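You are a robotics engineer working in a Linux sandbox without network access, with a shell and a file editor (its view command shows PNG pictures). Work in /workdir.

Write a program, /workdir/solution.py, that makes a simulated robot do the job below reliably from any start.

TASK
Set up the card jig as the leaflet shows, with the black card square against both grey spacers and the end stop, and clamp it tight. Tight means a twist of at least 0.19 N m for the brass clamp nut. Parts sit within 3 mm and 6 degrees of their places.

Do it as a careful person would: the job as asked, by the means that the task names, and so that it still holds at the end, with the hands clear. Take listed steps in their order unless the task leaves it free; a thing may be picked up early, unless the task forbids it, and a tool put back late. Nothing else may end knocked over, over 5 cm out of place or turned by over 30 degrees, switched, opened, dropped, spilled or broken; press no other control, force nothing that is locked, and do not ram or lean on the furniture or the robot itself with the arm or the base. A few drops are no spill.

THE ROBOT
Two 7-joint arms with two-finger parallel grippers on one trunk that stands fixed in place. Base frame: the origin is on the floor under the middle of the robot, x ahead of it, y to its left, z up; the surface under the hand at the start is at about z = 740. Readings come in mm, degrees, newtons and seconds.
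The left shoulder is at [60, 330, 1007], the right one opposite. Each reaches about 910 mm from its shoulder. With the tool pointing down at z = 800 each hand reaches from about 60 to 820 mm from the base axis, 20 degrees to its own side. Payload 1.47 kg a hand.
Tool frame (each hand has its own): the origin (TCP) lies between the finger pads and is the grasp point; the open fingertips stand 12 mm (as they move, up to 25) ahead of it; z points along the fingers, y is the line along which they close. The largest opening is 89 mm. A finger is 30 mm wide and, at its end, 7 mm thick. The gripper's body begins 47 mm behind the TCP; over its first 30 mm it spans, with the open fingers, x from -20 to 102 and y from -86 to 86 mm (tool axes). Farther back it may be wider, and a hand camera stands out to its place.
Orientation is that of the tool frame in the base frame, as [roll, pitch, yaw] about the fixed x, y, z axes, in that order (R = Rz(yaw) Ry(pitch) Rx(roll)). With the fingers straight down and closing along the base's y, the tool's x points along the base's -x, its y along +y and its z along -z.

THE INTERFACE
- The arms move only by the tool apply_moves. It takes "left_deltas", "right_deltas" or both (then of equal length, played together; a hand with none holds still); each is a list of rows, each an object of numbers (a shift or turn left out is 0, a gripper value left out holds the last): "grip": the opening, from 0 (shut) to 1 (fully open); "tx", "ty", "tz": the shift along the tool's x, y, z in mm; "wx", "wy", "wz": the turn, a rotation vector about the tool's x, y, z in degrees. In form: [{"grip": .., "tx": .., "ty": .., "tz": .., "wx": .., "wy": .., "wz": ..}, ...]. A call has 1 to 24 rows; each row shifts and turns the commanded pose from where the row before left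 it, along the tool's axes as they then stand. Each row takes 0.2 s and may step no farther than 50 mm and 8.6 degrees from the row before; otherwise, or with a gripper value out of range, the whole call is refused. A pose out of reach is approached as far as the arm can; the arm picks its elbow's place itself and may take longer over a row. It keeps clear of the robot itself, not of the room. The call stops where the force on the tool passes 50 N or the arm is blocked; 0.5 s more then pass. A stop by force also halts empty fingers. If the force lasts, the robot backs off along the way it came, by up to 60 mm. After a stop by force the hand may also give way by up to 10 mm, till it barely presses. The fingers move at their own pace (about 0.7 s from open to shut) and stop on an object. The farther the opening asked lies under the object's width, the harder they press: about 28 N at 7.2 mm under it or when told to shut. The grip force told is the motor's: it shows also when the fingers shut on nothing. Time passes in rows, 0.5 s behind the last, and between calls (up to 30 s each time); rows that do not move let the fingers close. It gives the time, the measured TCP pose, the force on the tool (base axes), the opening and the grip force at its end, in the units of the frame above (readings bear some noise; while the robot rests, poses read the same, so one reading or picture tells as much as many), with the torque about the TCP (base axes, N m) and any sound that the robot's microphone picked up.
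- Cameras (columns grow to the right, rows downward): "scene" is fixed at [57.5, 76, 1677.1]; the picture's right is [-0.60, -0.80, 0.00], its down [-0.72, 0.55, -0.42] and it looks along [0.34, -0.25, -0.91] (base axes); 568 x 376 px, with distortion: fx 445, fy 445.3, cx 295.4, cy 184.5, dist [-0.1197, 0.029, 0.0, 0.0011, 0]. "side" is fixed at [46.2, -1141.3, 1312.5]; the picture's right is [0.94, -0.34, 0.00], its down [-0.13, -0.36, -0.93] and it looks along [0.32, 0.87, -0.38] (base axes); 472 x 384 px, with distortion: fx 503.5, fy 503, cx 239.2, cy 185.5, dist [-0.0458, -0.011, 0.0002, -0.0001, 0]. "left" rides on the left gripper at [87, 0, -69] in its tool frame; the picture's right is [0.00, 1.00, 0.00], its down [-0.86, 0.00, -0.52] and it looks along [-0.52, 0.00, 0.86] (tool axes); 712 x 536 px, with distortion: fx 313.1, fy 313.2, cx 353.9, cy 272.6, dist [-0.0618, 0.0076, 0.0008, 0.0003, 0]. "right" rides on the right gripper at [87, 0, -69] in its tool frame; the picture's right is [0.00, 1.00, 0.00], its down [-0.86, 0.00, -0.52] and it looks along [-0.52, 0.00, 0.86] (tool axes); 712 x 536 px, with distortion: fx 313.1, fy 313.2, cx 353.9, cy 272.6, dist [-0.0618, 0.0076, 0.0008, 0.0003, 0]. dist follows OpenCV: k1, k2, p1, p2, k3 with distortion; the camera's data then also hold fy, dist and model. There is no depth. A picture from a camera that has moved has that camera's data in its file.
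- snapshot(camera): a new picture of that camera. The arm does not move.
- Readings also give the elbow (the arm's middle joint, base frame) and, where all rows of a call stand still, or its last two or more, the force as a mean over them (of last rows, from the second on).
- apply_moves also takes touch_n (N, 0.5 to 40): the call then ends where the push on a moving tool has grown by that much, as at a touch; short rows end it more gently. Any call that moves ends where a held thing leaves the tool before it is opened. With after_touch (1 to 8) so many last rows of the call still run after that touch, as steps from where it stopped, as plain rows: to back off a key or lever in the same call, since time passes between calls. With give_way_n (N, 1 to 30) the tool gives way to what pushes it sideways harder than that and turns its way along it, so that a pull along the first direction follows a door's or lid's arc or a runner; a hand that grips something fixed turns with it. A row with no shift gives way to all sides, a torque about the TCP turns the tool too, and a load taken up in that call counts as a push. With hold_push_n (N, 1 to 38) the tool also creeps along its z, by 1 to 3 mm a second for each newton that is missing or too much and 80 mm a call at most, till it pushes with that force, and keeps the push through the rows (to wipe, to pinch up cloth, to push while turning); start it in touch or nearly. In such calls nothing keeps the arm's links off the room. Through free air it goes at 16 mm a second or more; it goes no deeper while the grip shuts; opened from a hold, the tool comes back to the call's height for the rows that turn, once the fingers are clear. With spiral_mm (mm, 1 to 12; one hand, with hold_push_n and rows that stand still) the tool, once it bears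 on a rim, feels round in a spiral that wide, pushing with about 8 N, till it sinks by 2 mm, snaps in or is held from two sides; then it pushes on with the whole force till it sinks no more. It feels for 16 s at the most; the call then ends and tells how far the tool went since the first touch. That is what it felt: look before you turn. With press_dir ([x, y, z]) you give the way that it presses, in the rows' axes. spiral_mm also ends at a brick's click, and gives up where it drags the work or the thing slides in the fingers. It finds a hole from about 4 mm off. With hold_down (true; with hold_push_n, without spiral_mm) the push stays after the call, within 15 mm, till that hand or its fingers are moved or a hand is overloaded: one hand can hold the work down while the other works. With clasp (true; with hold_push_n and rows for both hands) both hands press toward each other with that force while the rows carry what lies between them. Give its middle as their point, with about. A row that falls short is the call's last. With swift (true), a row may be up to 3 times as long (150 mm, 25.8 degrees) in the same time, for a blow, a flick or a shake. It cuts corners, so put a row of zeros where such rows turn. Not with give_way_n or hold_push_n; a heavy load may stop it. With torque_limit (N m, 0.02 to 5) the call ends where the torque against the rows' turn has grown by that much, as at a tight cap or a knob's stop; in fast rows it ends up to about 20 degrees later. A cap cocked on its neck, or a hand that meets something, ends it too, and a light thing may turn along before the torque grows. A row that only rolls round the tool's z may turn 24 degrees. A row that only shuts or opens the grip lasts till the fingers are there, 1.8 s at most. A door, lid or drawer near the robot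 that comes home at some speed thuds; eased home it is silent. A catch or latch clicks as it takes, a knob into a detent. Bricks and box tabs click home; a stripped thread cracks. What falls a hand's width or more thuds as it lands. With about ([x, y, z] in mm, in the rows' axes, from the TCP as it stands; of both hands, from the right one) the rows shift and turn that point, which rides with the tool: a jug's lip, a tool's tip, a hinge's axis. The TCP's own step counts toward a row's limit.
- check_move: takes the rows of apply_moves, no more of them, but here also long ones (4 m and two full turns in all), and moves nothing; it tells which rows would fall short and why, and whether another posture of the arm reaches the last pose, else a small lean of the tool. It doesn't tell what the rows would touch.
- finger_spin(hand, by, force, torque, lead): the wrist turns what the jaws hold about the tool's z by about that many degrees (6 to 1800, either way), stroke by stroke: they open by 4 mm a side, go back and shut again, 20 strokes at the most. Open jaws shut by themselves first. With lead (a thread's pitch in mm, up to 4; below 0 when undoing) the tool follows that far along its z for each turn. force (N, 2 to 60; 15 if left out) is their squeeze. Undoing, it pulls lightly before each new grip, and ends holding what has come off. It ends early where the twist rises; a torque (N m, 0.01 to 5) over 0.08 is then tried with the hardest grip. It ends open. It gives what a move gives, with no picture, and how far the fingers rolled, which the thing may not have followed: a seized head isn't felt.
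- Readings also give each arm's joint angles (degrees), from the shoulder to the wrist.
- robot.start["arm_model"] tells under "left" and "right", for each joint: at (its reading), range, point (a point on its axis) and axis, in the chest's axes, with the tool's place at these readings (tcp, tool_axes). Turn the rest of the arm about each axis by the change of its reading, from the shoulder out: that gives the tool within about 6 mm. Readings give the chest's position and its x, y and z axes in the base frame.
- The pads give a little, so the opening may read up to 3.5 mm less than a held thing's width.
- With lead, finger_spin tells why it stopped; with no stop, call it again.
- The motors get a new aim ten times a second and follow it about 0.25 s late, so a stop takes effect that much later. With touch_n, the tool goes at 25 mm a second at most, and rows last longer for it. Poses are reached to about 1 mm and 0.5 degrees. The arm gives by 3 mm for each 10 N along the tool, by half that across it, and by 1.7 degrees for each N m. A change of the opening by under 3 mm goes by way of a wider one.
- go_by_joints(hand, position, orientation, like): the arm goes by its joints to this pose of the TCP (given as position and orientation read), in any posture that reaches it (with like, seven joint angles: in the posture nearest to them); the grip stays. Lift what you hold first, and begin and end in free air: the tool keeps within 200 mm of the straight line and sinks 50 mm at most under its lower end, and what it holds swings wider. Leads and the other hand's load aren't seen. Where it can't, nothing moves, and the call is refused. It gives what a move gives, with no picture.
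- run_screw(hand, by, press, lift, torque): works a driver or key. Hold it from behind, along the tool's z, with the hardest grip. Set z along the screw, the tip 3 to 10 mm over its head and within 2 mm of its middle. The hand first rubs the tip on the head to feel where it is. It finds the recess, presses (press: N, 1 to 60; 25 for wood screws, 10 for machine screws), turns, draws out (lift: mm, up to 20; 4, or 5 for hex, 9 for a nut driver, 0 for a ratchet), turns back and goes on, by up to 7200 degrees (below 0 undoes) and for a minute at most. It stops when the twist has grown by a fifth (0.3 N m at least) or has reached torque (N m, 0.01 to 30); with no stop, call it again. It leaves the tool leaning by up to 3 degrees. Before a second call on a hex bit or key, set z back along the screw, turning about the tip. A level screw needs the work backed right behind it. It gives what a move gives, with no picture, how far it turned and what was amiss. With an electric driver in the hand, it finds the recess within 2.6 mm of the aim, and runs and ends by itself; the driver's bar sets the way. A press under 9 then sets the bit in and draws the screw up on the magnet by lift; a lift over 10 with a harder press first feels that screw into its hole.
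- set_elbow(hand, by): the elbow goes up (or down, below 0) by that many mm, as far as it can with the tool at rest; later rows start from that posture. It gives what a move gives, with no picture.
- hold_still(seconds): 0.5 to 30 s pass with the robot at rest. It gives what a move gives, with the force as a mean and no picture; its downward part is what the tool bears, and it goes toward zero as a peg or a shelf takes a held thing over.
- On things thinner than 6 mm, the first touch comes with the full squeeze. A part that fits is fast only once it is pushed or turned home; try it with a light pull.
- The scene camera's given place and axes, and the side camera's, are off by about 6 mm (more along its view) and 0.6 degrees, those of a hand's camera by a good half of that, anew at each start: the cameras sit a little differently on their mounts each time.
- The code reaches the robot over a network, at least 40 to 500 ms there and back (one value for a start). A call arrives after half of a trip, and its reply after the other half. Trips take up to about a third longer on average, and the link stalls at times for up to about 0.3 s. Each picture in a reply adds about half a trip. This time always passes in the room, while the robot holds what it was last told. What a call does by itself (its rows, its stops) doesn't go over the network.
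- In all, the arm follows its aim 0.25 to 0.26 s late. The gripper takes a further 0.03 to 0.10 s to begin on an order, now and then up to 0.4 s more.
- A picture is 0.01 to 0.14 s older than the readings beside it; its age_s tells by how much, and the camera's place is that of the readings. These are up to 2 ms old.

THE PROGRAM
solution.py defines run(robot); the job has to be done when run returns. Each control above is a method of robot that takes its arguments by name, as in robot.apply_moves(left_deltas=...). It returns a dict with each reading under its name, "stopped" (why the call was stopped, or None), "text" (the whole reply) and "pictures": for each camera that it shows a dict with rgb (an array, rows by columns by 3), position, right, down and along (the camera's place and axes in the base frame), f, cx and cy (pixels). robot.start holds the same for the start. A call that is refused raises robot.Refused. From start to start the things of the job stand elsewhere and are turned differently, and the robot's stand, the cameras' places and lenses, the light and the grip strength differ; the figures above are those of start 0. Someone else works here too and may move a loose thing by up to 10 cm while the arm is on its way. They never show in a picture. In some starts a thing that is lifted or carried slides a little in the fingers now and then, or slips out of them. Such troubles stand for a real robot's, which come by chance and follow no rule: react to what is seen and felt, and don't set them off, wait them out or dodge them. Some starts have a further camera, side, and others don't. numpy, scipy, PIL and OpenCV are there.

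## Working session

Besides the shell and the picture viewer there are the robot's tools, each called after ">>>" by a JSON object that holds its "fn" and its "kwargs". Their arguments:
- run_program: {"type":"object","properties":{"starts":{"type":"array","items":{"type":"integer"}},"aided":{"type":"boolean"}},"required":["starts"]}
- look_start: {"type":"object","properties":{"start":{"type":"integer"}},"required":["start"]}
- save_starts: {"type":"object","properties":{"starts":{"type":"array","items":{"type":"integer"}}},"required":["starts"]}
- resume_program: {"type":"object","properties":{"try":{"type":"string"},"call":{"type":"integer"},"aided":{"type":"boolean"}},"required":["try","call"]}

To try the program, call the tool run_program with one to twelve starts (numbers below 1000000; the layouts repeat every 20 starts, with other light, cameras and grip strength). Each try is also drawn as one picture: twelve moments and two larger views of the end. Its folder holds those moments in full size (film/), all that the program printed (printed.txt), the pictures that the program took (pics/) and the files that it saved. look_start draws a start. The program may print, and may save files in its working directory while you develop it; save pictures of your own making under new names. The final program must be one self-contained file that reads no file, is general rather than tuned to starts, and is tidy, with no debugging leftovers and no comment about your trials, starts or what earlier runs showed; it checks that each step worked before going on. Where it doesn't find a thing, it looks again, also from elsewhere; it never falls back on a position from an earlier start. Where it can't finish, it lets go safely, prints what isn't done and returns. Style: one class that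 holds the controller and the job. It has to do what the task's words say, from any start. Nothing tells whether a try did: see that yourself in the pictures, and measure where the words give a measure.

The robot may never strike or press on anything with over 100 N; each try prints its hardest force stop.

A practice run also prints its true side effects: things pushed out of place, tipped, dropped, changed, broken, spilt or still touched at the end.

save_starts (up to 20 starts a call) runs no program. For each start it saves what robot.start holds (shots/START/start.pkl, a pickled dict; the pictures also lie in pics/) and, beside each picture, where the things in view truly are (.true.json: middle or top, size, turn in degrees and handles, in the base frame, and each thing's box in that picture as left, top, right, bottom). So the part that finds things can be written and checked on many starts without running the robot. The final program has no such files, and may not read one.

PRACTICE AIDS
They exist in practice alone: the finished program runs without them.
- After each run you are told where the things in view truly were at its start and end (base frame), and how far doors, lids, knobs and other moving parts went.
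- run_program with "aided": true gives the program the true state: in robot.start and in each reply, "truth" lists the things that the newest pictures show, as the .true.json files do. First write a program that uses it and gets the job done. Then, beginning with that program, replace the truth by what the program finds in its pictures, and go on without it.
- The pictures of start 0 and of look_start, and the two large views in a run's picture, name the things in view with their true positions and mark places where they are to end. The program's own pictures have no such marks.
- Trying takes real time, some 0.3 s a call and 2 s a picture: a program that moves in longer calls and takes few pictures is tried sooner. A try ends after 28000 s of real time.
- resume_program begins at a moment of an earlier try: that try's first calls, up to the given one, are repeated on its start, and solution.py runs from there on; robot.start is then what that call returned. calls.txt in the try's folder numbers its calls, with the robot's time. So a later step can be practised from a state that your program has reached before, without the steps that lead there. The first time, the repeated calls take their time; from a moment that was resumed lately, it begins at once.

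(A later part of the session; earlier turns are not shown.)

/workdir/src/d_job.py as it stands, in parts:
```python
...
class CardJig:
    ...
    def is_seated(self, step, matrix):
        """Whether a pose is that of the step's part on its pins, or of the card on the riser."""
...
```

>>> {"fn": "run_program", "kwargs": {"starts": [43,44,45,47,48,51,56,66,72], "aided": true}}

```text
start 43: the program ran to its end; ended at 618 s after 268 calls; force stops 0; side effects: none; picture: runs/012_start43/film.png
truly, at the start (base frame, mm): riser block middle [309.0, 97.0, 754.0], turned -88.0 degrees; end stop middle [309.0, -193.0, 758.0], turned 165.0 degrees; grey spacer middle [503.0, 243.0, 748.0], turned -10.0 degrees; grey spacer middle [500.0, 195.0, 748.0], turned -1.0 degrees; metal card middle [413.0, 95.0, 760.0], turned -90.0 degrees; toe clamp middle [399.0, -181.0, 759.0], turned 148.0 degrees; brass clamp nut middle [485.0, -202.0, 747.0], turned 127.0 degrees; cup stem middle [405.0, 245.0, 770.0], turned -90.0 degrees; hose fitting middle [405.0, 185.0, 765.0], turned -90.0 degrees; jig plate middle [372.0, -51.0, 771.0], turned -90.0 degrees; card jig leaflet middle [635.0, -55.0, 864.0], turned -90.0 degrees; card jig board middle [365.0, -55.0, 751.0], turned -90.0 degrees; flange disc middle [315.0, 200.0, 752.0], turned -80.0 degrees; guide bush middle [297.0, 285.0, 758.0], turned -90.0 degrees; suction cup middle [297.0, 345.0, 759.0], turned -90.0 degrees; flange stand middle [387.0, 388.0, 787.0], turned -90.0 degrees
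truly, at the end (base frame, mm): riser block middle [370.0, -43.0, 766.0], turned -90.0 degrees; end stop middle [423.0, -43.0, 770.0], turned 90.0 degrees; grey spacer middle [341.0, -1.0, 768.0], turned -73.0 degrees; grey spacer middle [399.0, -2.0, 768.0], turned 74.0 degrees; metal card middle [371.0, -43.0, 772.0], turned -90.0 degrees; toe clamp middle [369.0, -97.0, 770.0], turned -90.0 degrees; brass clamp nut middle [370.0, -93.0, 788.0], turned 148.0 degrees; suction cup middle [297.0, 345.0, 759.0], turned -90.0 degrees; guide bush middle [297.0, 285.0, 758.0], turned -90.0 degrees; cup stem middle [405.0, 245.0, 770.0], turned -90.0 degrees; flange stand middle [387.0, 388.0, 787.0], turned -90.0 degrees; steel flange nut middle [297.0, 405.0, 755.0], turned -90.0 degrees; suction head board middle [365.0, 375.0, 755.0], turned -90.0 degrees; hose fitting middle [405.0, 185.0, 765.0], turned -90.0 degrees; steel flange nut middle [297.0, 465.0, 755.0], turned -90.0 degrees; flange disc middle [315.0, 200.0, 752.0], turned -80.0 degrees
truly, parts that move: amber laser shield slides from 0 (shut) to 165 (open) mm: 165 at the start, 165 to 165 on the way, 165 at the end
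The grey spacer slipped out of the fingers.
The card is square and clamped tight.
SUMMARY seated 7 plate [0. 0. 0. 0. 0. 0.]

start 44: the program ran to its end; ended at 674 s after 244 calls; force stops 0; side effects: none; picture: runs/012_start44/film.png
truly, at the start (base frame, mm): riser block middle [339.0, -8.0, 754.0], turned -170.0 degrees; end stop middle [336.0, -269.0, 758.0], turned 150.0 degrees; grey spacer middle [512.0, 137.0, 748.0], turned 18.0 degrees; grey spacer middle [515.0, 62.0, 748.0], turned 13.0 degrees; metal card middle [413.0, -5.0, 760.0], turned -90.0 degrees; toe clamp middle [508.0, -257.0, 745.0], turned -104.0 degrees; brass clamp nut middle [283.0, -284.0, 755.0], turned -14.0 degrees; cup stem middle [405.0, 145.0, 770.0], turned -90.0 degrees; hose fitting middle [405.0, 85.0, 765.0], turned -90.0 degrees; flange disc middle [315.0, 100.0, 752.0], turned -80.0 degrees; jig plate middle [372.0, -151.0, 771.0], turned -90.0 degrees; guide bush middle [297.0, 185.0, 758.0], turned -90.0 degrees; card jig board middle [365.0, -155.0, 751.0], turned -90.0 degrees; card jig leaflet middle [648.0, -161.0, 864.0], turned -89.0 degrees; metal card middle [619.0, 141.0, 742.0], turned -90.0 degrees; metal card middle [619.0, 141.0, 741.0], turned -91.0 degrees
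truly, at the end (base frame, mm): riser block middle [370.0, -143.0, 766.0], turned 90.0 degrees; end stop middle [423.0, -143.0, 770.0], turned 89.0 degrees; grey spacer middle [342.0, -102.0, 768.0], turned -60.0 degrees; grey spacer middle [399.0, -102.0, 768.0], turned 80.0 degrees; metal card middle [371.0, -144.0, 772.0], turned -91.0 degrees; toe clamp middle [371.0, -198.0, 770.0], turned -91.0 degrees; brass clamp nut middle [370.0, -194.0, 788.0], turned 9.0 degrees; flange stand middle [387.0, 288.0, 787.0], turned -90.0 degrees; steel flange nut middle [297.0, 305.0, 755.0], turned -90.0 degrees; steel flange nut middle [297.0, 365.0, 755.0], turned -90.0 degrees; suction cup middle [297.0, 245.0, 759.0], turned -90.0 degrees; suction head board middle [365.0, 275.0, 755.0], turned -90.0 degrees; suction arm middle [362.0, 453.0, 761.0], turned 0.0 degrees; guide bush middle [297.0, 185.0, 758.0], turned -90.0 degrees; cup stem middle [405.0, 145.0, 770.0], turned -90.0 degrees; flange disc middle [315.0, 100.0, 752.0], turned -80.0 degrees
truly, parts that move: amber laser shield slides from 0 (shut) to 165 (open) mm: 165 at the start, 165 to 165 on the way, 165 at the end
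The card is square and clamped tight.
SUMMARY seated 7 plate [0. 0. 0. 0. 0. 0.]

start 45: the program ran to its end; ended at 599 s after 270 calls; force stops 0; side effects: none; picture: runs/012_start45/film.png
truly, at the start (base frame, mm): riser block middle [377.0, 141.0, 754.0], turned 49.0 degrees; end stop middle [421.0, -159.0, 758.0], turned 139.0 degrees; grey spacer middle [570.0, 294.0, 748.0], turned 20.0 degrees; grey spacer middle [568.0, 230.0, 748.0], turned 10.0 degrees; metal card middle [463.0, 145.0, 760.0], turned -90.0 degrees; toe clamp middle [553.0, -118.0, 745.0], turned 125.0 degrees; brass clamp nut middle [316.0, -79.0, 755.0], turned 112.0 degrees; cup stem middle [455.0, 295.0, 770.0], turned -90.0 degrees; flange stand middle [437.0, 438.0, 787.0], turned -90.0 degrees; suction cup middle [347.0, 395.0, 759.0], turned -90.0 degrees; guide bush middle [347.0, 335.0, 758.0], turned -90.0 degrees; suction head board middle [415.0, 425.0, 755.0], turned -90.0 degrees; hose fitting middle [455.0, 235.0, 765.0], turned -90.0 degrees; steel flange nut middle [347.0, 455.0, 755.0], turned -90.0 degrees; flange disc middle [365.0, 250.0, 752.0], turned -80.0 degrees; steel flange nut middle [347.0, 515.0, 755.0], turned -90.0 degrees
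truly, at the end (base frame, mm): riser block middle [420.0, 6.0, 766.0], turned 89.0 degrees; end stop middle [472.0, 7.0, 770.0], turned -91.0 degrees; grey spacer middle [391.0, 49.0, 768.0], turned -66.0 degrees; grey spacer middle [449.0, 48.0, 768.0], turned 90.0 degrees; metal card middle [420.0, 7.0, 772.0], turned -91.0 degrees; toe clamp middle [420.0, -46.0, 770.0], turned -90.0 degrees; brass clamp nut middle [419.0, -43.0, 788.0], turned 134.0 degrees; suction cup middle [347.0, 395.0, 759.0], turned -90.0 degrees; guide bush middle [347.0, 335.0, 758.0], turned -90.0 degrees; steel flange nut middle [347.0, 455.0, 755.0], turned -90.0 degrees; cup stem middle [455.0, 295.0, 770.0], turned -90.0 degrees; flange stand middle [437.0, 438.0, 787.0], turned -90.0 degrees; flange disc middle [365.0, 250.0, 752.0], turned -80.0 degrees; suction head board middle [415.0, 425.0, 755.0], turned -90.0 degrees; steel flange nut middle [347.0, 515.0, 755.0], turned -90.0 degrees; hose fitting middle [455.0, 235.0, 765.0], turned -90.0 degrees
The card is square and clamped tight.
SUMMARY seated 7 plate [0. 0. 0. 0. 0. 0.]

start 47: the program ran to its end; ended at 640 s after 279 calls; force stops 0; side effects: none; picture: runs/012_start47/film.png
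truly, at the start (base frame, mm): riser block middle [409.0, -3.0, 754.0], turned -88.0 degrees; end stop middle [484.0, -273.0, 758.0], turned -166.0 degrees; grey spacer middle [615.0, 172.0, 748.0], turned -121.0 degrees; grey spacer middle [611.0, 67.0, 748.0], turned -5.0 degrees; metal card middle [513.0, -5.0, 760.0], turned -90.0 degrees; toe clamp middle [601.0, -253.0, 745.0], turned 108.0 degrees; brass clamp nut middle [366.0, -316.0, 755.0], turned -52.0 degrees; cup stem middle [505.0, 145.0, 770.0], turned -90.0 degrees; guide bush middle [397.0, 185.0, 758.0], turned -90.0 degrees; hose fitting middle [505.0, 85.0, 765.0], turned -90.0 degrees; flange disc middle [415.0, 100.0, 752.0], turned -80.0 degrees; suction cup middle [397.0, 245.0, 759.0], turned -90.0 degrees; flange stand middle [487.0, 288.0, 787.0], turned -90.0 degrees; suction head board middle [465.0, 275.0, 755.0], turned -90.0 degrees; steel flange nut middle [397.0, 305.0, 755.0], turned -90.0 degrees; jig plate middle [472.0, -151.0, 771.0], turned -90.0 degrees
truly, at the end (base frame, mm): riser block middle [470.0, -143.0, 766.0], turned -90.0 degrees; end stop middle [522.0, -143.0, 770.0], turned 90.0 degrees; grey spacer middle [441.0, -101.0, 768.0], turned 152.0 degrees; grey spacer middle [498.0, -102.0, 768.0], turned 71.0 degrees; metal card middle [470.0, -143.0, 772.0], turned -90.0 degrees; toe clamp middle [470.0, -196.0, 770.0], turned -90.0 degrees; brass clamp nut middle [469.0, -193.0, 788.0], turned -74.0 degrees; steel flange nut middle [397.0, 305.0, 755.0], turned -90.0 degrees; steel flange nut middle [397.0, 365.0, 755.0], turned -90.0 degrees; suction cup middle [397.0, 245.0, 759.0], turned -90.0 degrees; flange stand middle [487.0, 288.0, 787.0], turned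 -90.0 degrees; guide bush middle [397.0, 185.0, 758.0], turned -90.0 degrees; suction arm middle [462.0, 453.0, 761.0], turned 0.0 degrees; suction head board middle [465.0, 275.0, 755.0], turned -90.0 degrees; cup stem middle [505.0, 145.0, 770.0], turned -90.0 degrees; flange disc middle [415.0, 100.0, 752.0], turned -80.0 degrees
The end stop slipped out of the fingers.
The card is square and clamped tight.
SUMMARY seated 7 plate [0. 0. 0. 0. 0. 0.]

start 48: the program ran to its end; ended at 676 s after 275 calls; force stops 0; side effects: none; picture: runs/012_start48/film.png
truly, at the start (base frame, mm): riser block middle [309.0, 47.0, 754.0], turned -88.0 degrees; end stop middle [387.0, -254.0, 758.0], turned -12.0 degrees; grey spacer middle [520.0, 265.0, 748.0], turned 127.0 degrees; grey spacer middle [507.0, 98.0, 748.0], turned -153.0 degrees; metal card middle [413.0, 45.0, 760.0], turned -90.0 degrees; toe clamp middle [469.0, -268.0, 749.0], turned 125.0 degrees; brass clamp nut middle [502.0, -144.0, 747.0], turned -141.0 degrees; cup stem middle [405.0, 195.0, 770.0], turned -90.0 degrees; hose fitting middle [405.0, 135.0, 765.0], turned -90.0 degrees; flange stand middle [387.0, 338.0, 787.0], turned -90.0 degrees; suction head board middle [365.0, 325.0, 755.0], turned -90.0 degrees; metal card middle [619.0, 191.0, 742.0], turned -90.0 degrees; metal card middle [618.0, 190.0, 740.0], turned -90.0 degrees; guide bush middle [297.0, 235.0, 758.0], turned -90.0 degrees; suction cup middle [297.0, 295.0, 759.0], turned -90.0 degrees; flange disc middle [315.0, 150.0, 752.0], turned -80.0 degrees
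truly, at the end (base frame, mm): riser block middle [370.0, -93.0, 766.0], turned -90.0 degrees; end stop middle [422.0, -93.0, 770.0], turned -90.0 degrees; grey spacer middle [342.0, -50.0, 768.0], turned 43.0 degrees; grey spacer middle [398.0, -51.0, 768.0], turned -63.0 degrees; metal card middle [370.0, -92.0, 772.0], turned -90.0 degrees; toe clamp middle [369.0, -147.0, 770.0], turned -90.0 degrees; brass clamp nut middle [370.0, -143.0, 788.0], turned -116.0 degrees; flange stand middle [387.0, 338.0, 787.0], turned -90.0 degrees; suction cup middle [297.0, 295.0, 759.0], turned -90.0 degrees; steel flange nut middle [297.0, 355.0, 755.0], turned -90.0 degrees; guide bush middle [297.0, 235.0, 758.0], turned -90.0 degrees; suction head board middle [365.0, 325.0, 755.0], turned -90.0 degrees; steel flange nut middle [297.0, 415.0, 755.0], turned -90.0 degrees; cup stem middle [405.0, 195.0, 770.0], turned -90.0 degrees; suction arm middle [362.0, 503.0, 761.0], turned 0.0 degrees; flange disc middle [315.0, 150.0, 752.0], turned -80.0 degrees
The card is square and clamped tight.
SUMMARY seated 7 plate [0. 0. 0. 0. 0. 0.]

start 51: the program ran to its end; ended at 660 s after 285 calls; force stops 0; side effects: none; picture: runs/012_start51/film.png
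truly, at the start (base frame, mm): riser block middle [544.0, 86.0, 751.0], turned 83.0 degrees; end stop middle [360.0, -145.0, 758.0], turned 125.0 degrees; grey spacer middle [558.0, 433.0, 748.0], turned -117.0 degrees; grey spacer middle [562.0, 238.0, 748.0], turned 131.0 degrees; metal card middle [463.0, 145.0, 760.0], turned -90.0 degrees; toe clamp middle [537.0, -145.0, 745.0], turned 82.0 degrees; brass clamp nut middle [320.0, 21.0, 755.0], turned -40.0 degrees; jig plate middle [423.0, -1.0, 771.0], turned -90.0 degrees; card jig board middle [415.0, -5.0, 751.0], turned -90.0 degrees; card jig leaflet middle [685.0, -5.0, 864.0], turned -90.0 degrees; cup stem middle [455.0, 295.0, 770.0], turned -90.0 degrees; guide bush middle [347.0, 335.0, 758.0], turned -90.0 degrees; hose fitting middle [455.0, 235.0, 765.0], turned -90.0 degrees; flange disc middle [365.0, 250.0, 752.0], turned -80.0 degrees; suction cup middle [347.0, 395.0, 759.0], turned -90.0 degrees; flange stand middle [437.0, 438.0, 787.0], turned -90.0 degrees
truly, at the end (base frame, mm): riser block middle [420.0, 7.0, 766.0], turned 90.0 degrees; end stop middle [473.0, 7.0, 770.0], turned -91.0 degrees; grey spacer middle [392.0, 49.0, 768.0], turned 141.0 degrees; grey spacer middle [449.0, 49.0, 768.0], turned -170.0 degrees; metal card middle [420.0, 8.0, 772.0], turned -91.0 degrees; toe clamp middle [419.0, -47.0, 770.0], turned -90.0 degrees; brass clamp nut middle [420.0, -43.0, 788.0], turned -12.0 degrees; suction cup middle [347.0, 395.0, 759.0], turned -90.0 degrees; guide bush middle [347.0, 335.0, 758.0], turned -90.0 degrees; steel flange nut middle [347.0, 455.0, 755.0], turned -90.0 degrees; cup stem middle [455.0, 295.0, 770.0], turned -90.0 degrees; flange stand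 middle [437.0, 438.0, 787.0], turned -90.0 degrees; suction head board middle [415.0, 425.0, 755.0], turned -90.0 degrees; flange disc middle [365.0, 250.0, 752.0], turned -80.0 degrees; steel flange nut middle [347.0, 515.0, 755.0], turned -90.0 degrees; hose fitting middle [455.0, 235.0, 765.0], turned -90.0 degrees
truly, parts that move: amber laser shield slides from 0 (shut) to 165 (open) mm: 165 at the start, 165 to 165 on the way, 165 at the end
The riser block slipped out of the fingers.
The brass nut slipped out of the fingers.
The card is square and clamped tight.
SUMMARY seated 7 plate [0. 0. 0. 0. 0. 0.]

start 56: the program ran to its end; ended at 775 s after 300 calls; force stops 0; side effects: none; picture: runs/012_start56/film.png
truly, at the start (base frame, mm): riser block middle [438.0, 40.0, 754.0], turned -88.0 degrees; end stop middle [460.0, -245.0, 758.0], turned -95.0 degrees; grey spacer middle [618.0, 200.0, 748.0], turned 168.0 degrees; grey spacer middle [604.0, 58.0, 748.0], turned -88.0 degrees; metal card middle [513.0, 45.0, 760.0], turned -90.0 degrees; toe clamp middle [574.0, -270.0, 749.0], turned 114.0 degrees; brass clamp nut middle [367.0, -160.0, 755.0], turned -127.0 degrees; cup stem middle [505.0, 195.0, 770.0], turned -90.0 degrees; hose fitting middle [505.0, 135.0, 765.0], turned -90.0 degrees; guide bush middle [397.0, 235.0, 758.0], turned -90.0 degrees; flange disc middle [415.0, 150.0, 752.0], turned -80.0 degrees; suction cup middle [397.0, 295.0, 759.0], turned -90.0 degrees; card jig leaflet middle [742.0, -111.0, 864.0], turned -90.0 degrees; suction head board middle [465.0, 325.0, 755.0], turned -90.0 degrees; flange stand middle [487.0, 338.0, 787.0], turned -90.0 degrees; steel flange nut middle [397.0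, 355.0, 755.0], turned -90.0 degrees
truly, at the end (base frame, mm): riser block middle [471.0, -92.0, 766.0], turned -90.0 degrees; end stop middle [523.0, -92.0, 770.0], turned 89.0 degrees; grey spacer middle [442.0, -50.0, 768.0], turned 84.0 degrees; grey spacer middle [498.0, -50.0, 768.0], turned -13.0 degrees; metal card middle [471.0, -92.0, 772.0], turned -91.0 degrees; toe clamp middle [471.0, -146.0, 770.0], turned -90.0 degrees; brass clamp nut middle [470.0, -143.0, 788.0], turned -103.0 degrees; suction cup middle [397.0, 295.0, 759.0], turned -90.0 degrees; steel flange nut middle [397.0, 355.0, 755.0], turned -90.0 degrees; guide bush middle [397.0, 235.0, 758.0], turned -90.0 degrees; steel flange nut middle [397.0, 415.0, 755.0], turned -90.0 degrees; flange stand middle [487.0, 338.0, 787.0], turned -90.0 degrees; suction head board middle [465.0, 325.0, 755.0], turned -90.0 degrees; cup stem middle [505.0, 195.0, 770.0], turned -90.0 degrees; flange disc middle [415.0, 150.0, 752.0], turned -80.0 degrees; suction arm middle [462.0, 503.0, 761.0], turned 0.0 degrees
Not finished: the card is not square against the spacers and the end stop. Still to do: clamping.
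SUMMARY seated 7 plate [0. 0. 0. 0. 0. 0.]

start 66: the program ran to its end; ended at 789 s after 355 calls; force stops 0; side effects: none; picture: runs/012_start66/film.png
truly, at the start (base frame, mm): riser block middle [637.0, 49.0, 750.0], turned 179.0 degrees; end stop middle [524.0, -119.0, 758.0], turned 145.0 degrees; grey spacer middle [656.0, 336.0, 748.0], turned -143.0 degrees; grey spacer middle [666.0, 256.0, 748.0], turned 176.0 degrees; metal card middle [563.0, 145.0, 760.0], turned -90.0 degrees; toe clamp middle [636.0, -63.0, 745.0], turned -89.0 degrees; brass clamp nut middle [592.0, -153.0, 755.0], turned -33.0 degrees; steel flange nut middle [447.0, 515.0, 755.0], turned -90.0 degrees; suction arm middle [512.0, 603.0, 761.0], turned 0.0 degrees; jig plate middle [523.0, -1.0, 771.0], turned -90.0 degrees; card jig board middle [515.0, -5.0, 751.0], turned -90.0 degrees; suction head leaflet middle [507.0, 836.0, 851.0], turned -90.0 degrees; steel flange nut middle [447.0, 455.0, 755.0], turned -90.0 degrees; suction cup middle [447.0, 395.0, 759.0], turned -90.0 degrees; flange stand middle [537.0, 438.0, 787.0], turned -90.0 degrees; suction head board middle [515.0, 425.0, 755.0], turned -90.0 degrees
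truly, at the end (base frame, mm): riser block middle [520.0, 6.0, 766.0], turned 90.0 degrees; end stop middle [472.0, -139.0, 758.0], turned -180.0 degrees; grey spacer middle [492.0, 49.0, 768.0], turned 122.0 degrees; grey spacer middle [549.0, 49.0, 768.0], turned -119.0 degrees; metal card middle [563.0, 145.0, 760.0], turned -90.0 degrees; toe clamp middle [636.0, -63.0, 745.0], turned -89.0 degrees; brass clamp nut middle [592.0, -153.0, 755.0], turned -33.0 degrees; suction cup middle [447.0, 395.0, 759.0], turned -90.0 degrees; guide bush middle [447.0, 335.0, 758.0], turned -90.0 degrees; steel flange nut middle [447.0, 455.0, 755.0], turned -90.0 degrees; flange disc middle [465.0, 250.0, 752.0], turned -80.0 degrees; steel flange nut middle [447.0, 515.0, 755.0], turned -90.0 degrees; suction head board middle [515.0, 425.0, 755.0], turned -90.0 degrees; flange stand middle [537.0, 438.0, 787.0], turned -90.0 degrees; cup stem middle [555.0, 295.0, 770.0], turned -90.0 degrees; hose fitting middle [555.0, 235.0, 765.0], turned -90.0 degrees
Not finished: the end stop could not be put in its place. Still to do: end stop, black card, toe clamp, brass nut, clamping.
SUMMARY seated 3 plate [0. 0. 0. 0. 0. 0.]

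start 72: the program ran to its end; ended at 704 s after 287 calls; force stops 0; side effects: none; picture: runs/012_start72/film.png
truly, at the start (base frame, mm): riser block middle [486.0, 48.0, 754.0], turned -18.0 degrees; end stop middle [488.0, -227.0, 758.0], turned 135.0 degrees; grey spacer middle [710.0, 192.0, 748.0], turned -14.0 degrees; grey spacer middle [702.0, 142.0, 748.0], turned -10.0 degrees; metal card middle [613.0, 45.0, 760.0], turned -90.0 degrees; toe clamp middle [710.0, -269.0, 751.0], turned -125.0 degrees; brass clamp nut middle [701.0, -56.0, 747.0], turned -179.0 degrees; guide bush middle [497.0, 235.0, 758.0], turned -90.0 degrees; suction cup middle [497.0, 295.0, 759.0], turned -90.0 degrees; flange disc middle [515.0, 150.0, 752.0], turned -80.0 degrees; cup stem middle [605.0, 195.0, 770.0], turned -90.0 degrees; steel flange nut middle [497.0, 355.0, 755.0], turned -90.0 degrees; hose fitting middle [605.0, 135.0, 765.0], turned -90.0 degrees; suction head board middle [565.0, 325.0, 755.0], turned -90.0 degrees; flange stand middle [587.0, 338.0, 787.0], turned -90.0 degrees; jig plate middle [572.0, -101.0, 771.0], turned -90.0 degrees
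truly, at the end (base frame, mm): riser block middle [571.0, -93.0, 766.0], turned -90.0 degrees; end stop middle [623.0, -94.0, 770.0], turned 90.0 degrees; grey spacer middle [542.0, -51.0, 768.0], turned -100.0 degrees; grey spacer middle [599.0, -52.0, 768.0], turned 63.0 degrees; metal card middle [571.0, -93.0, 772.0], turned -91.0 degrees; toe clamp middle [570.0, -147.0, 770.0], turned -90.0 degrees; brass clamp nut middle [570.0, -144.0, 788.0], turned -154.0 degrees; suction cup middle [497.0, 295.0, 759.0], turned -90.0 degrees; steel flange nut middle [497.0, 355.0, 755.0], turned -90.0 degrees; guide bush middle [497.0, 235.0, 758.0], turned -90.0 degrees; steel flange nut middle [497.0, 415.0, 755.0], turned -90.0 degrees; flange stand middle [587.0, 338.0, 787.0], turned -90.0 degrees; suction head board middle [565.0, 325.0, 755.0], turned -90.0 degrees; flange disc middle [515.0, 150.0, 752.0], turned -80.0 degrees; suction arm middle [562.0, 503.0, 761.0], turned 0.0 degrees; cup stem middle [605.0, 195.0, 770.0], turned -90.0 degrees
The card is square and clamped tight.
SUMMARY seated 7 plate [0. 0. 0. 0. 0. 0.]
```

```bash
cd /workdir; cat > dev/l.sh <<'E'
#!/bin/sh
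grep -v "< scan\|fit measure_hold\|is_seated.*False\|   plate \|changed by as mu\|< let_go" /workdir/runs/$1/log.txt | sed 's/  */ /g' | cut -c1-${2:-210}
E
chmod +x dev/l.sh; dev/l.sh 012_start66 | sed -n '/inspect end stop/,$p' | head -24; echo; dev/l.sh 012_start56 | sed -n '/black card is in/,$p' | grep -v "toe clamp\|measure_hold\|take"
```

```text
[321 c138] < inspect end stop [ 1.4 -118.5 -1.8] -> ([ 1.5 -118.4 -1.9 -0. 0. 145.3], (view, view))
[321 c138] < plan end stop [ 1.5 -118.4 -1.9 -0. 0. 145.3] -> {part=end stop hand=right held=[ -0. 0. 28.5 180. 0. -0. ] across=18.00 room=7 cost=115.57 target=[49.7 7.5 10. 0. 0. 90. ]}
[321 c138] > rearrange end stop [ 1.5 -118.4 -1.9 -0. 0. 145.3]
[321 c138] < plan end stop [ 1.5 -118.4 -1.9 -0. 0. 145.3] -> {part=end stop hand=right held=[ 0. 0. 25. 180. 0. -0.] across=18.00 room=7 cost=0.35 target=[ -50. -140. 1. 0. 0. 180.]}
[332 c140] fit take end stop [ 1.5 -118.3 -1.9 -0. 0. 145.4] 0.97 moved [ 0. -0.1 0. -0. 0. 0.1] pic 34
[338 c143] < take -> True held [ 0.8 0. 24.7 -180. 0.1 -0. ] w 18.00
[342 c147] < measure_hold -> True [ 1.1 0.2 24.5 180. 0.1 0. ] pic 35
[348 c150] < rearrange -> None
[357 c156] < inspect end stop [ -49.1 -139.3 -2. ] -> ([ -47.9 -139.9 -2.5 2.6 1.1 -180. ], (view, view))
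[357 c156] < plan end stop [ -47.9 -139.9 -2.5 2.6 1.1 -180. ] -> {part=end stop hand=right held=[ -0. 0. 28.5 180. 0. -0. ] across=18.00 room=7 cost=115.22 target=[49.7 7.5 10. 0. 0. 90. ]}
[357 c156] > rearrange end stop [ -47.9 -139.9 -2.5 2.6 1.1 -180. ]
[357 c156] < plan end stop [ -47.9 -139.9 -2.5 2.6 1.1 -180. ] -> {part=end stop hand=right held=[ 0. 0. 25. 180. 0. -0.] across=18.00 room=7 cost=0.00 target=[ -50. -140. 1. 0. 0. 180.]}
[367 c158] fit take end stop [ -48.4 -139.2 -2.1 -0. 0. 179.9] 0.97 moved [ 0.2 -0.1 0. -0. 0. 0. ] pic 38
[373 c161] < take -> True held [ -0.1 0. 25.5 -180. -0.1 0. ] w 18.30
[377 c165] < measure_hold -> True [ -0.2 0.2 25.3 180. -0.5 0.1] pic 39
[383 c168] < rearrange -> None
[395 c174] < inspect end stop [ -50.3 -139.4 -2. ] -> ([ -50.3 -139.6 -1.9 -0. -0. 179.4], (view, view))
[395 c174] < plan end stop [ -50.3 -139.6 -1.9 -0. -0. 179.4] -> {part=end stop hand=right held=[ -0. 0. 28.5 180. 0. -0. ] across=18.00 room=7 cost=115.22 target=[49.7 7.5 10. 0. 0. 90. ]}
[395 c174] > rearrange end stop [ -50.3 -139.6 -1.9 -0. -0. 179.4]
[395 c174] < plan end stop [ -50.3 -139.6 -1.9 -0. -0. 179.4] -> {part=end stop hand=right held=[ 0. 0. 25. 180. 0. -0.] across=18.00 room=7 cost=0.00 target=[ -50. -140. 1. 0. 0. 180.]}
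[411 c176] fit take end stop [ -50. -139.4 -1.7 -0. 0. 179.5] 0.96 moved [-0.1 -0.1 0. -0. 0. 0. ] pic 42
[417 c180] < take -> True held [ -0.2 0. 25.3 -180. 0.1 0. ] w 17.80
[421 c184] < measure_hold -> True [ 0.4 0.1 25.5 -179.9 -0.3 -0.1] pic 43
[427 c187] < rearrange -> None

The black card is in its place.
[389 c177] fit square_card grey spacer [25. 49.7 8.4 0.3 0. 74.9] 0.84 moved [ 0.7 0.5 0. -0. -0. -0.1] pic 35
[389 c177] fit square_card grey spacer [-31.4 49.4 8. -0.3 0.1 60.6] 0.87 moved [-1.5 0.8 -0. 0. -0. 0.3] pic 35
[389 c177] fit square_card end stop [49.4 7.3 9.9 0. 0.2 89.7] 0.82 moved [-0.1 0.1 0. -0. 0. 0.1] pic 35
[389 c177] fit square_card black card [-3.9 1.9 12.5 0. -0.3 -0.1] 1.00 moved [-0.6 0. 0.1 -0. -0. 0. ] pic 35
[389 c177] gaps (6.40, 5.93, 1.43)
[406 c185] fit square_card grey spacer [25. 49.7 8.4 0.3 -0. 74.8] 0.84 moved [-0. 0. 0. -0. -0. -0.1] pic 36
[406 c185] fit square_card grey spacer [-31.1 49.6 8. -0.3 0.1 60.3] 0.73 moved [ 0.3 -0.2 -0. 0. 0. -0.3] pic 36
[406 c185] fit square_card end stop [49.9 7.8 9.9 0. 0.2 88.8] 0.78 moved [ 0.5 -0.5 0. 0. -0. -0.9] pic 36
[406 c185] fit square_card black card [-2.2 7.9 12.5 -0. -0. -1.1] 0.97 moved [-0.2 -0.1 0.1 -0. -0. -1.1] pic 36
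[406 c185] gaps (0.84, -0.35, 0.24)
[421 c193] fit square_card grey spacer [24.8 49.8 8.5 0.3 -0. 74.5] 0.85 moved [ 0. 0.1 0. -0. -0. -0.3] pic 37
[421 c193] fit square_card grey spacer [-31.1 49.8 8. -0.3 0.1 60.4] 0.78 moved [ 0.2 0.1 -0. 0. -0. 0.1] pic 37
[421 c193] fit square_card end stop [49.9 7.8 9.9 0. 0.2 89. ] 0.78 moved [-0. 0. 0. -0. -0. 0.2] pic 37
[421 c193] fit square_card black card [-2.3 8.1 12.5 -0. -0. -0.9] 0.97 moved [-0.3 0.1 0.1 -0. -0. -0.9] pic 37
[421 c193] gaps (0.58, -0.23, 0.34)
[468 c216] < push_on_pins -> True [ -1.5 -46.3 10.3 0.1 0.1 -90.2]
[488 c226] < inspect brass nut [-106.3 -59.4 -4.7] -> ([-105.8 -59.5 -5. 0. 0. 0.3], (view, view))
[488 c226] < plan brass nut [-105.8 -59.5 -5. 0. 0. 0.3] -> {part=brass nut hand=left held=[ 0. 0. 22.9 180. 0. 180. ] across=24.00 room=7 cost=2.00 target=[ -2.5 -42.5 28. 0. 0. 60. ]}
[523 c241] < push_on_pins -> True [ -2.5 -43.2 34.7 -0.2 0. 60.1]
[526 c244] fit place brass nut [ -2.3 -43.2 34.7 -0.2 0.2 60.1] 0.98 moved [ 0.1 -0.1 0. -0. 0.1 -0. ] pic 47
[526 c244] < is_seated step brass nut [ -2.3 -43.2 34.7 -0.2 0.2 60.1] -> True
The brass nut is in its place.
 call 247 go_by_joints right [-11.1, -35.4, -12.2, 134.5, -7.0, 80.5, -132.6] -> [-5.7, 3.1, 35.4, 115.1, -2.0, 62.5, -138.5]
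[538 c250] fit square_card grey spacer [25.1 49.7 8.5 0.3 -0. 74.3] 0.85 moved [ 0. -0.2 0. -0. -0. -0.1] pic 48
[538 c250] fit square_card grey spacer [-30.8 49.6 8. -0.3 0.1 60.5] 0.72 moved [-0.1 -0.3 -0. 0. -0. 0.1] pic 48
[538 c250] fit square_card end stop [50.3 7.9 10. 0. 0.2 89.2] 0.79 moved [ 0.1 -0.4 0. -0. -0. 0.1] pic 48
[538 c250] fit square_card black card [-2. 8. 12.6 -0. -0. -0.7] 0.96 moved [ 0.4 -0.1 0.1 -0. -0. 0.2] pic 48
[538 c250] gaps (0.60, -0.23, 0.33)
 call 258 finger_spin ['g', 'run', 'run'] {'fingers rolled': 1130.0, 'strokes': 7} F [-0.4, -0.5, 0.3] w 36.2
 call 259 finger_spin ['g', 'run', 'run'] {'fingers rolled': 1080.0, 'strokes': 7} F [0.1, -0.4, -0.1] w 36.2
 call 260 finger_spin ['g', 'run', 'run'] {'stopped': 'the twist at the wrist rose to the torque asked for', 'fingers rolled': 2.0, 'strokes': 2} F [0.0, -0.1, 0.0] w 35.1
[703 c263] fit tighten brass nut [ -2.2 -42.5 28. -0. -0. 0. ] 0.95 moved [ 0.3 0. -0. -0. -0. 0. ] pic 49
[703 c263] fit tighten brass nut [ -2.1 -42.4 28.2 -0. -0. 0. ] 0.93 moved [ 0.4 0.1 -2.8 -0. -0. 0. ] pic 49
[703 c263] fit tighten brass nut [ -2.4 -42.7 36. 0. 0. -0. ] 0.27 moved [ 0.1 -0.2 2. 0. 0. -0. ] pic 49
[703 c263] < tighten -> None (brass nut, [ -2.5 -42.5 28. 0. 0. 0. ])
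[710 c266] fit square_card grey spacer [25.1 49.7 8.5 0.3 -0. 74.3] 0.83 moved [ 0. 0. 0. -0. -0. -0.] pic 50
[710 c266] fit square_card grey spacer [-30.8 49.8 8. -0.3 0.1 60.5] 0.80 moved [ 0.2 0.1 -0. 0. 0. -0.1] pic 50
[710 c266] fit square_card end stop [50. 7.8 10. 0. 0.2 88.9] 0.79 moved [-0.1 0.2 0. -0. -0. -0.2] pic 50
[710 c266] fit square_card black card [-2.2 8. 12.6 -0. -0. -0.9] 0.97 moved [-0.2 0. -0. -0. -0. -0.2] pic 50
[710 c266] gaps (0.64, -0.14, 0.32)
[725 c274] fit square_card grey spacer [25. 49.8 8.6 0.3 -0. 74.3] 0.82 moved [ 0. 0.1 0. -0. -0. -0. ] pic 51
[725 c274] fit square_card grey spacer [-30.9 49.8 8. -0.3 0.1 60.5] 0.80 moved [-0. 0.1 0. 0. -0. 0.1] pic 51
[725 c274] fit square_card end stop [50.1 7.8 10. 0. 0.2 88.9] 0.80 moved [ 0. -0.1 0. -0. -0. -0. ] pic 51
[725 c274] fit square_card black card [-2.1 7.9 12.5 -0. -0. -0.9] 0.97 moved [-0.1 -0.1 0.1 -0. -0. -0.9] pic 51
[725 c274] gaps (0.79, -0.04, 0.31)
[740 c282] fit square_card grey spacer [25. 49.7 8.6 0.3 -0. 74.1] 0.81 moved [-0. -0. 0. -0. -0. -0.2] pic 52
[740 c282] fit square_card grey spacer [-30.7 49.7 7.9 -0.3 0.1 61.9] 0.80 moved [ 0. -0.1 -0. 0. -0. 1.4] pic 52
[740 c282] fit square_card end stop [50.1 7.9 10. 0. 0.2 88.9] 0.80 moved [ 0. 0. 0. 0. -0. -0.] pic 52
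[740 c282] fit square_card black card [-2.1 7.8 12.5 0. -0. -0.8] 0.97 moved [-0.1 -0.2 0.1 -0. -0. -0.8] pic 52
[740 c282] gaps (0.77, -0.04, 0.22)
[754 c290] fit square_card grey spacer [24.9 49.7 8.6 0.3 -0. 74. ] 0.83 moved [-0.1 0.1 0. -0. -0. -0.1] pic 53
[754 c290] fit square_card grey spacer [-30.9 49.7 7.9 -0.3 0.1 61.4] 0.77 moved [-0. 0.1 -0. 0. -0. -0.5] pic 53
[754 c290] fit square_card end stop [50. 7.8 10. 0. 0.2 89. ] 0.78 moved [-0.1 0.1 0. -0. -0. 0.1] pic 53
[754 c290] fit square_card black card [-2.1 7.8 12.5 -0. -0. -0.9] 0.97 moved [-0.1 -0.2 0.1 -0. -0. -0.9] pic 53
[754 c290] gaps (0.76, -0.02, 0.22)
[769 c298] fit square_card grey spacer [25.1 49.7 8.7 0.3 -0. 74.1] 0.79 moved [ 0.1 -0.2 0. -0. -0. 0. ] pic 54
[769 c298] fit square_card grey spacer [-30.6 49.9 7.9 -0.3 0.1 61.2] 0.74 moved [ 0.3 -0.2 -0. -0. -0. -0.2] pic 54
[769 c298] fit square_card end stop [50.1 7.9 10. -0. 0.2 88.9] 0.80 moved [ 0.1 -0.1 -0. -0. -0. -0. ] pic 54
[769 c298] fit square_card black card [-1.9 7.9 12.4 -0. -0. -0.9] 0.98 moved [ 0.1 -0.1 0. -0. -0. -0.9] pic 54
[769 c298] gaps (0.71, -0.01, 0.12)
Not finished: the card is not square against the spacers and the end stop. Still to do: clamping.
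[774 c300] end; real 1320.72 cpu 106.91 pictures 55
SUMMARY seated 7 plate [0. 0. 0. 0. 0. 0.]
```

```bash
cd /workdir && wc -l src/*.py && cat dev/build.sh dev/l.sh
```

```text
  369 src/a_geometry.py
  222 src/b_vision.py
  191 src/c_detect.py
  654 src/d_job.py
 1436 total
#!/bin/sh
cd /workdir; cat src/*.py > solution.py; for h in "$@"; do cat dev/hook_$h.py >> solution.py; done; python -m py_compile solution.py
#!/bin/sh
grep -v "< scan\|fit measure_hold\|is_seated.*False\|   plate \|changed by as mu\|< let_go" /workdir/runs/$1/log.txt | sed 's/  */ /g' | cut -c1-${2:-210}
```

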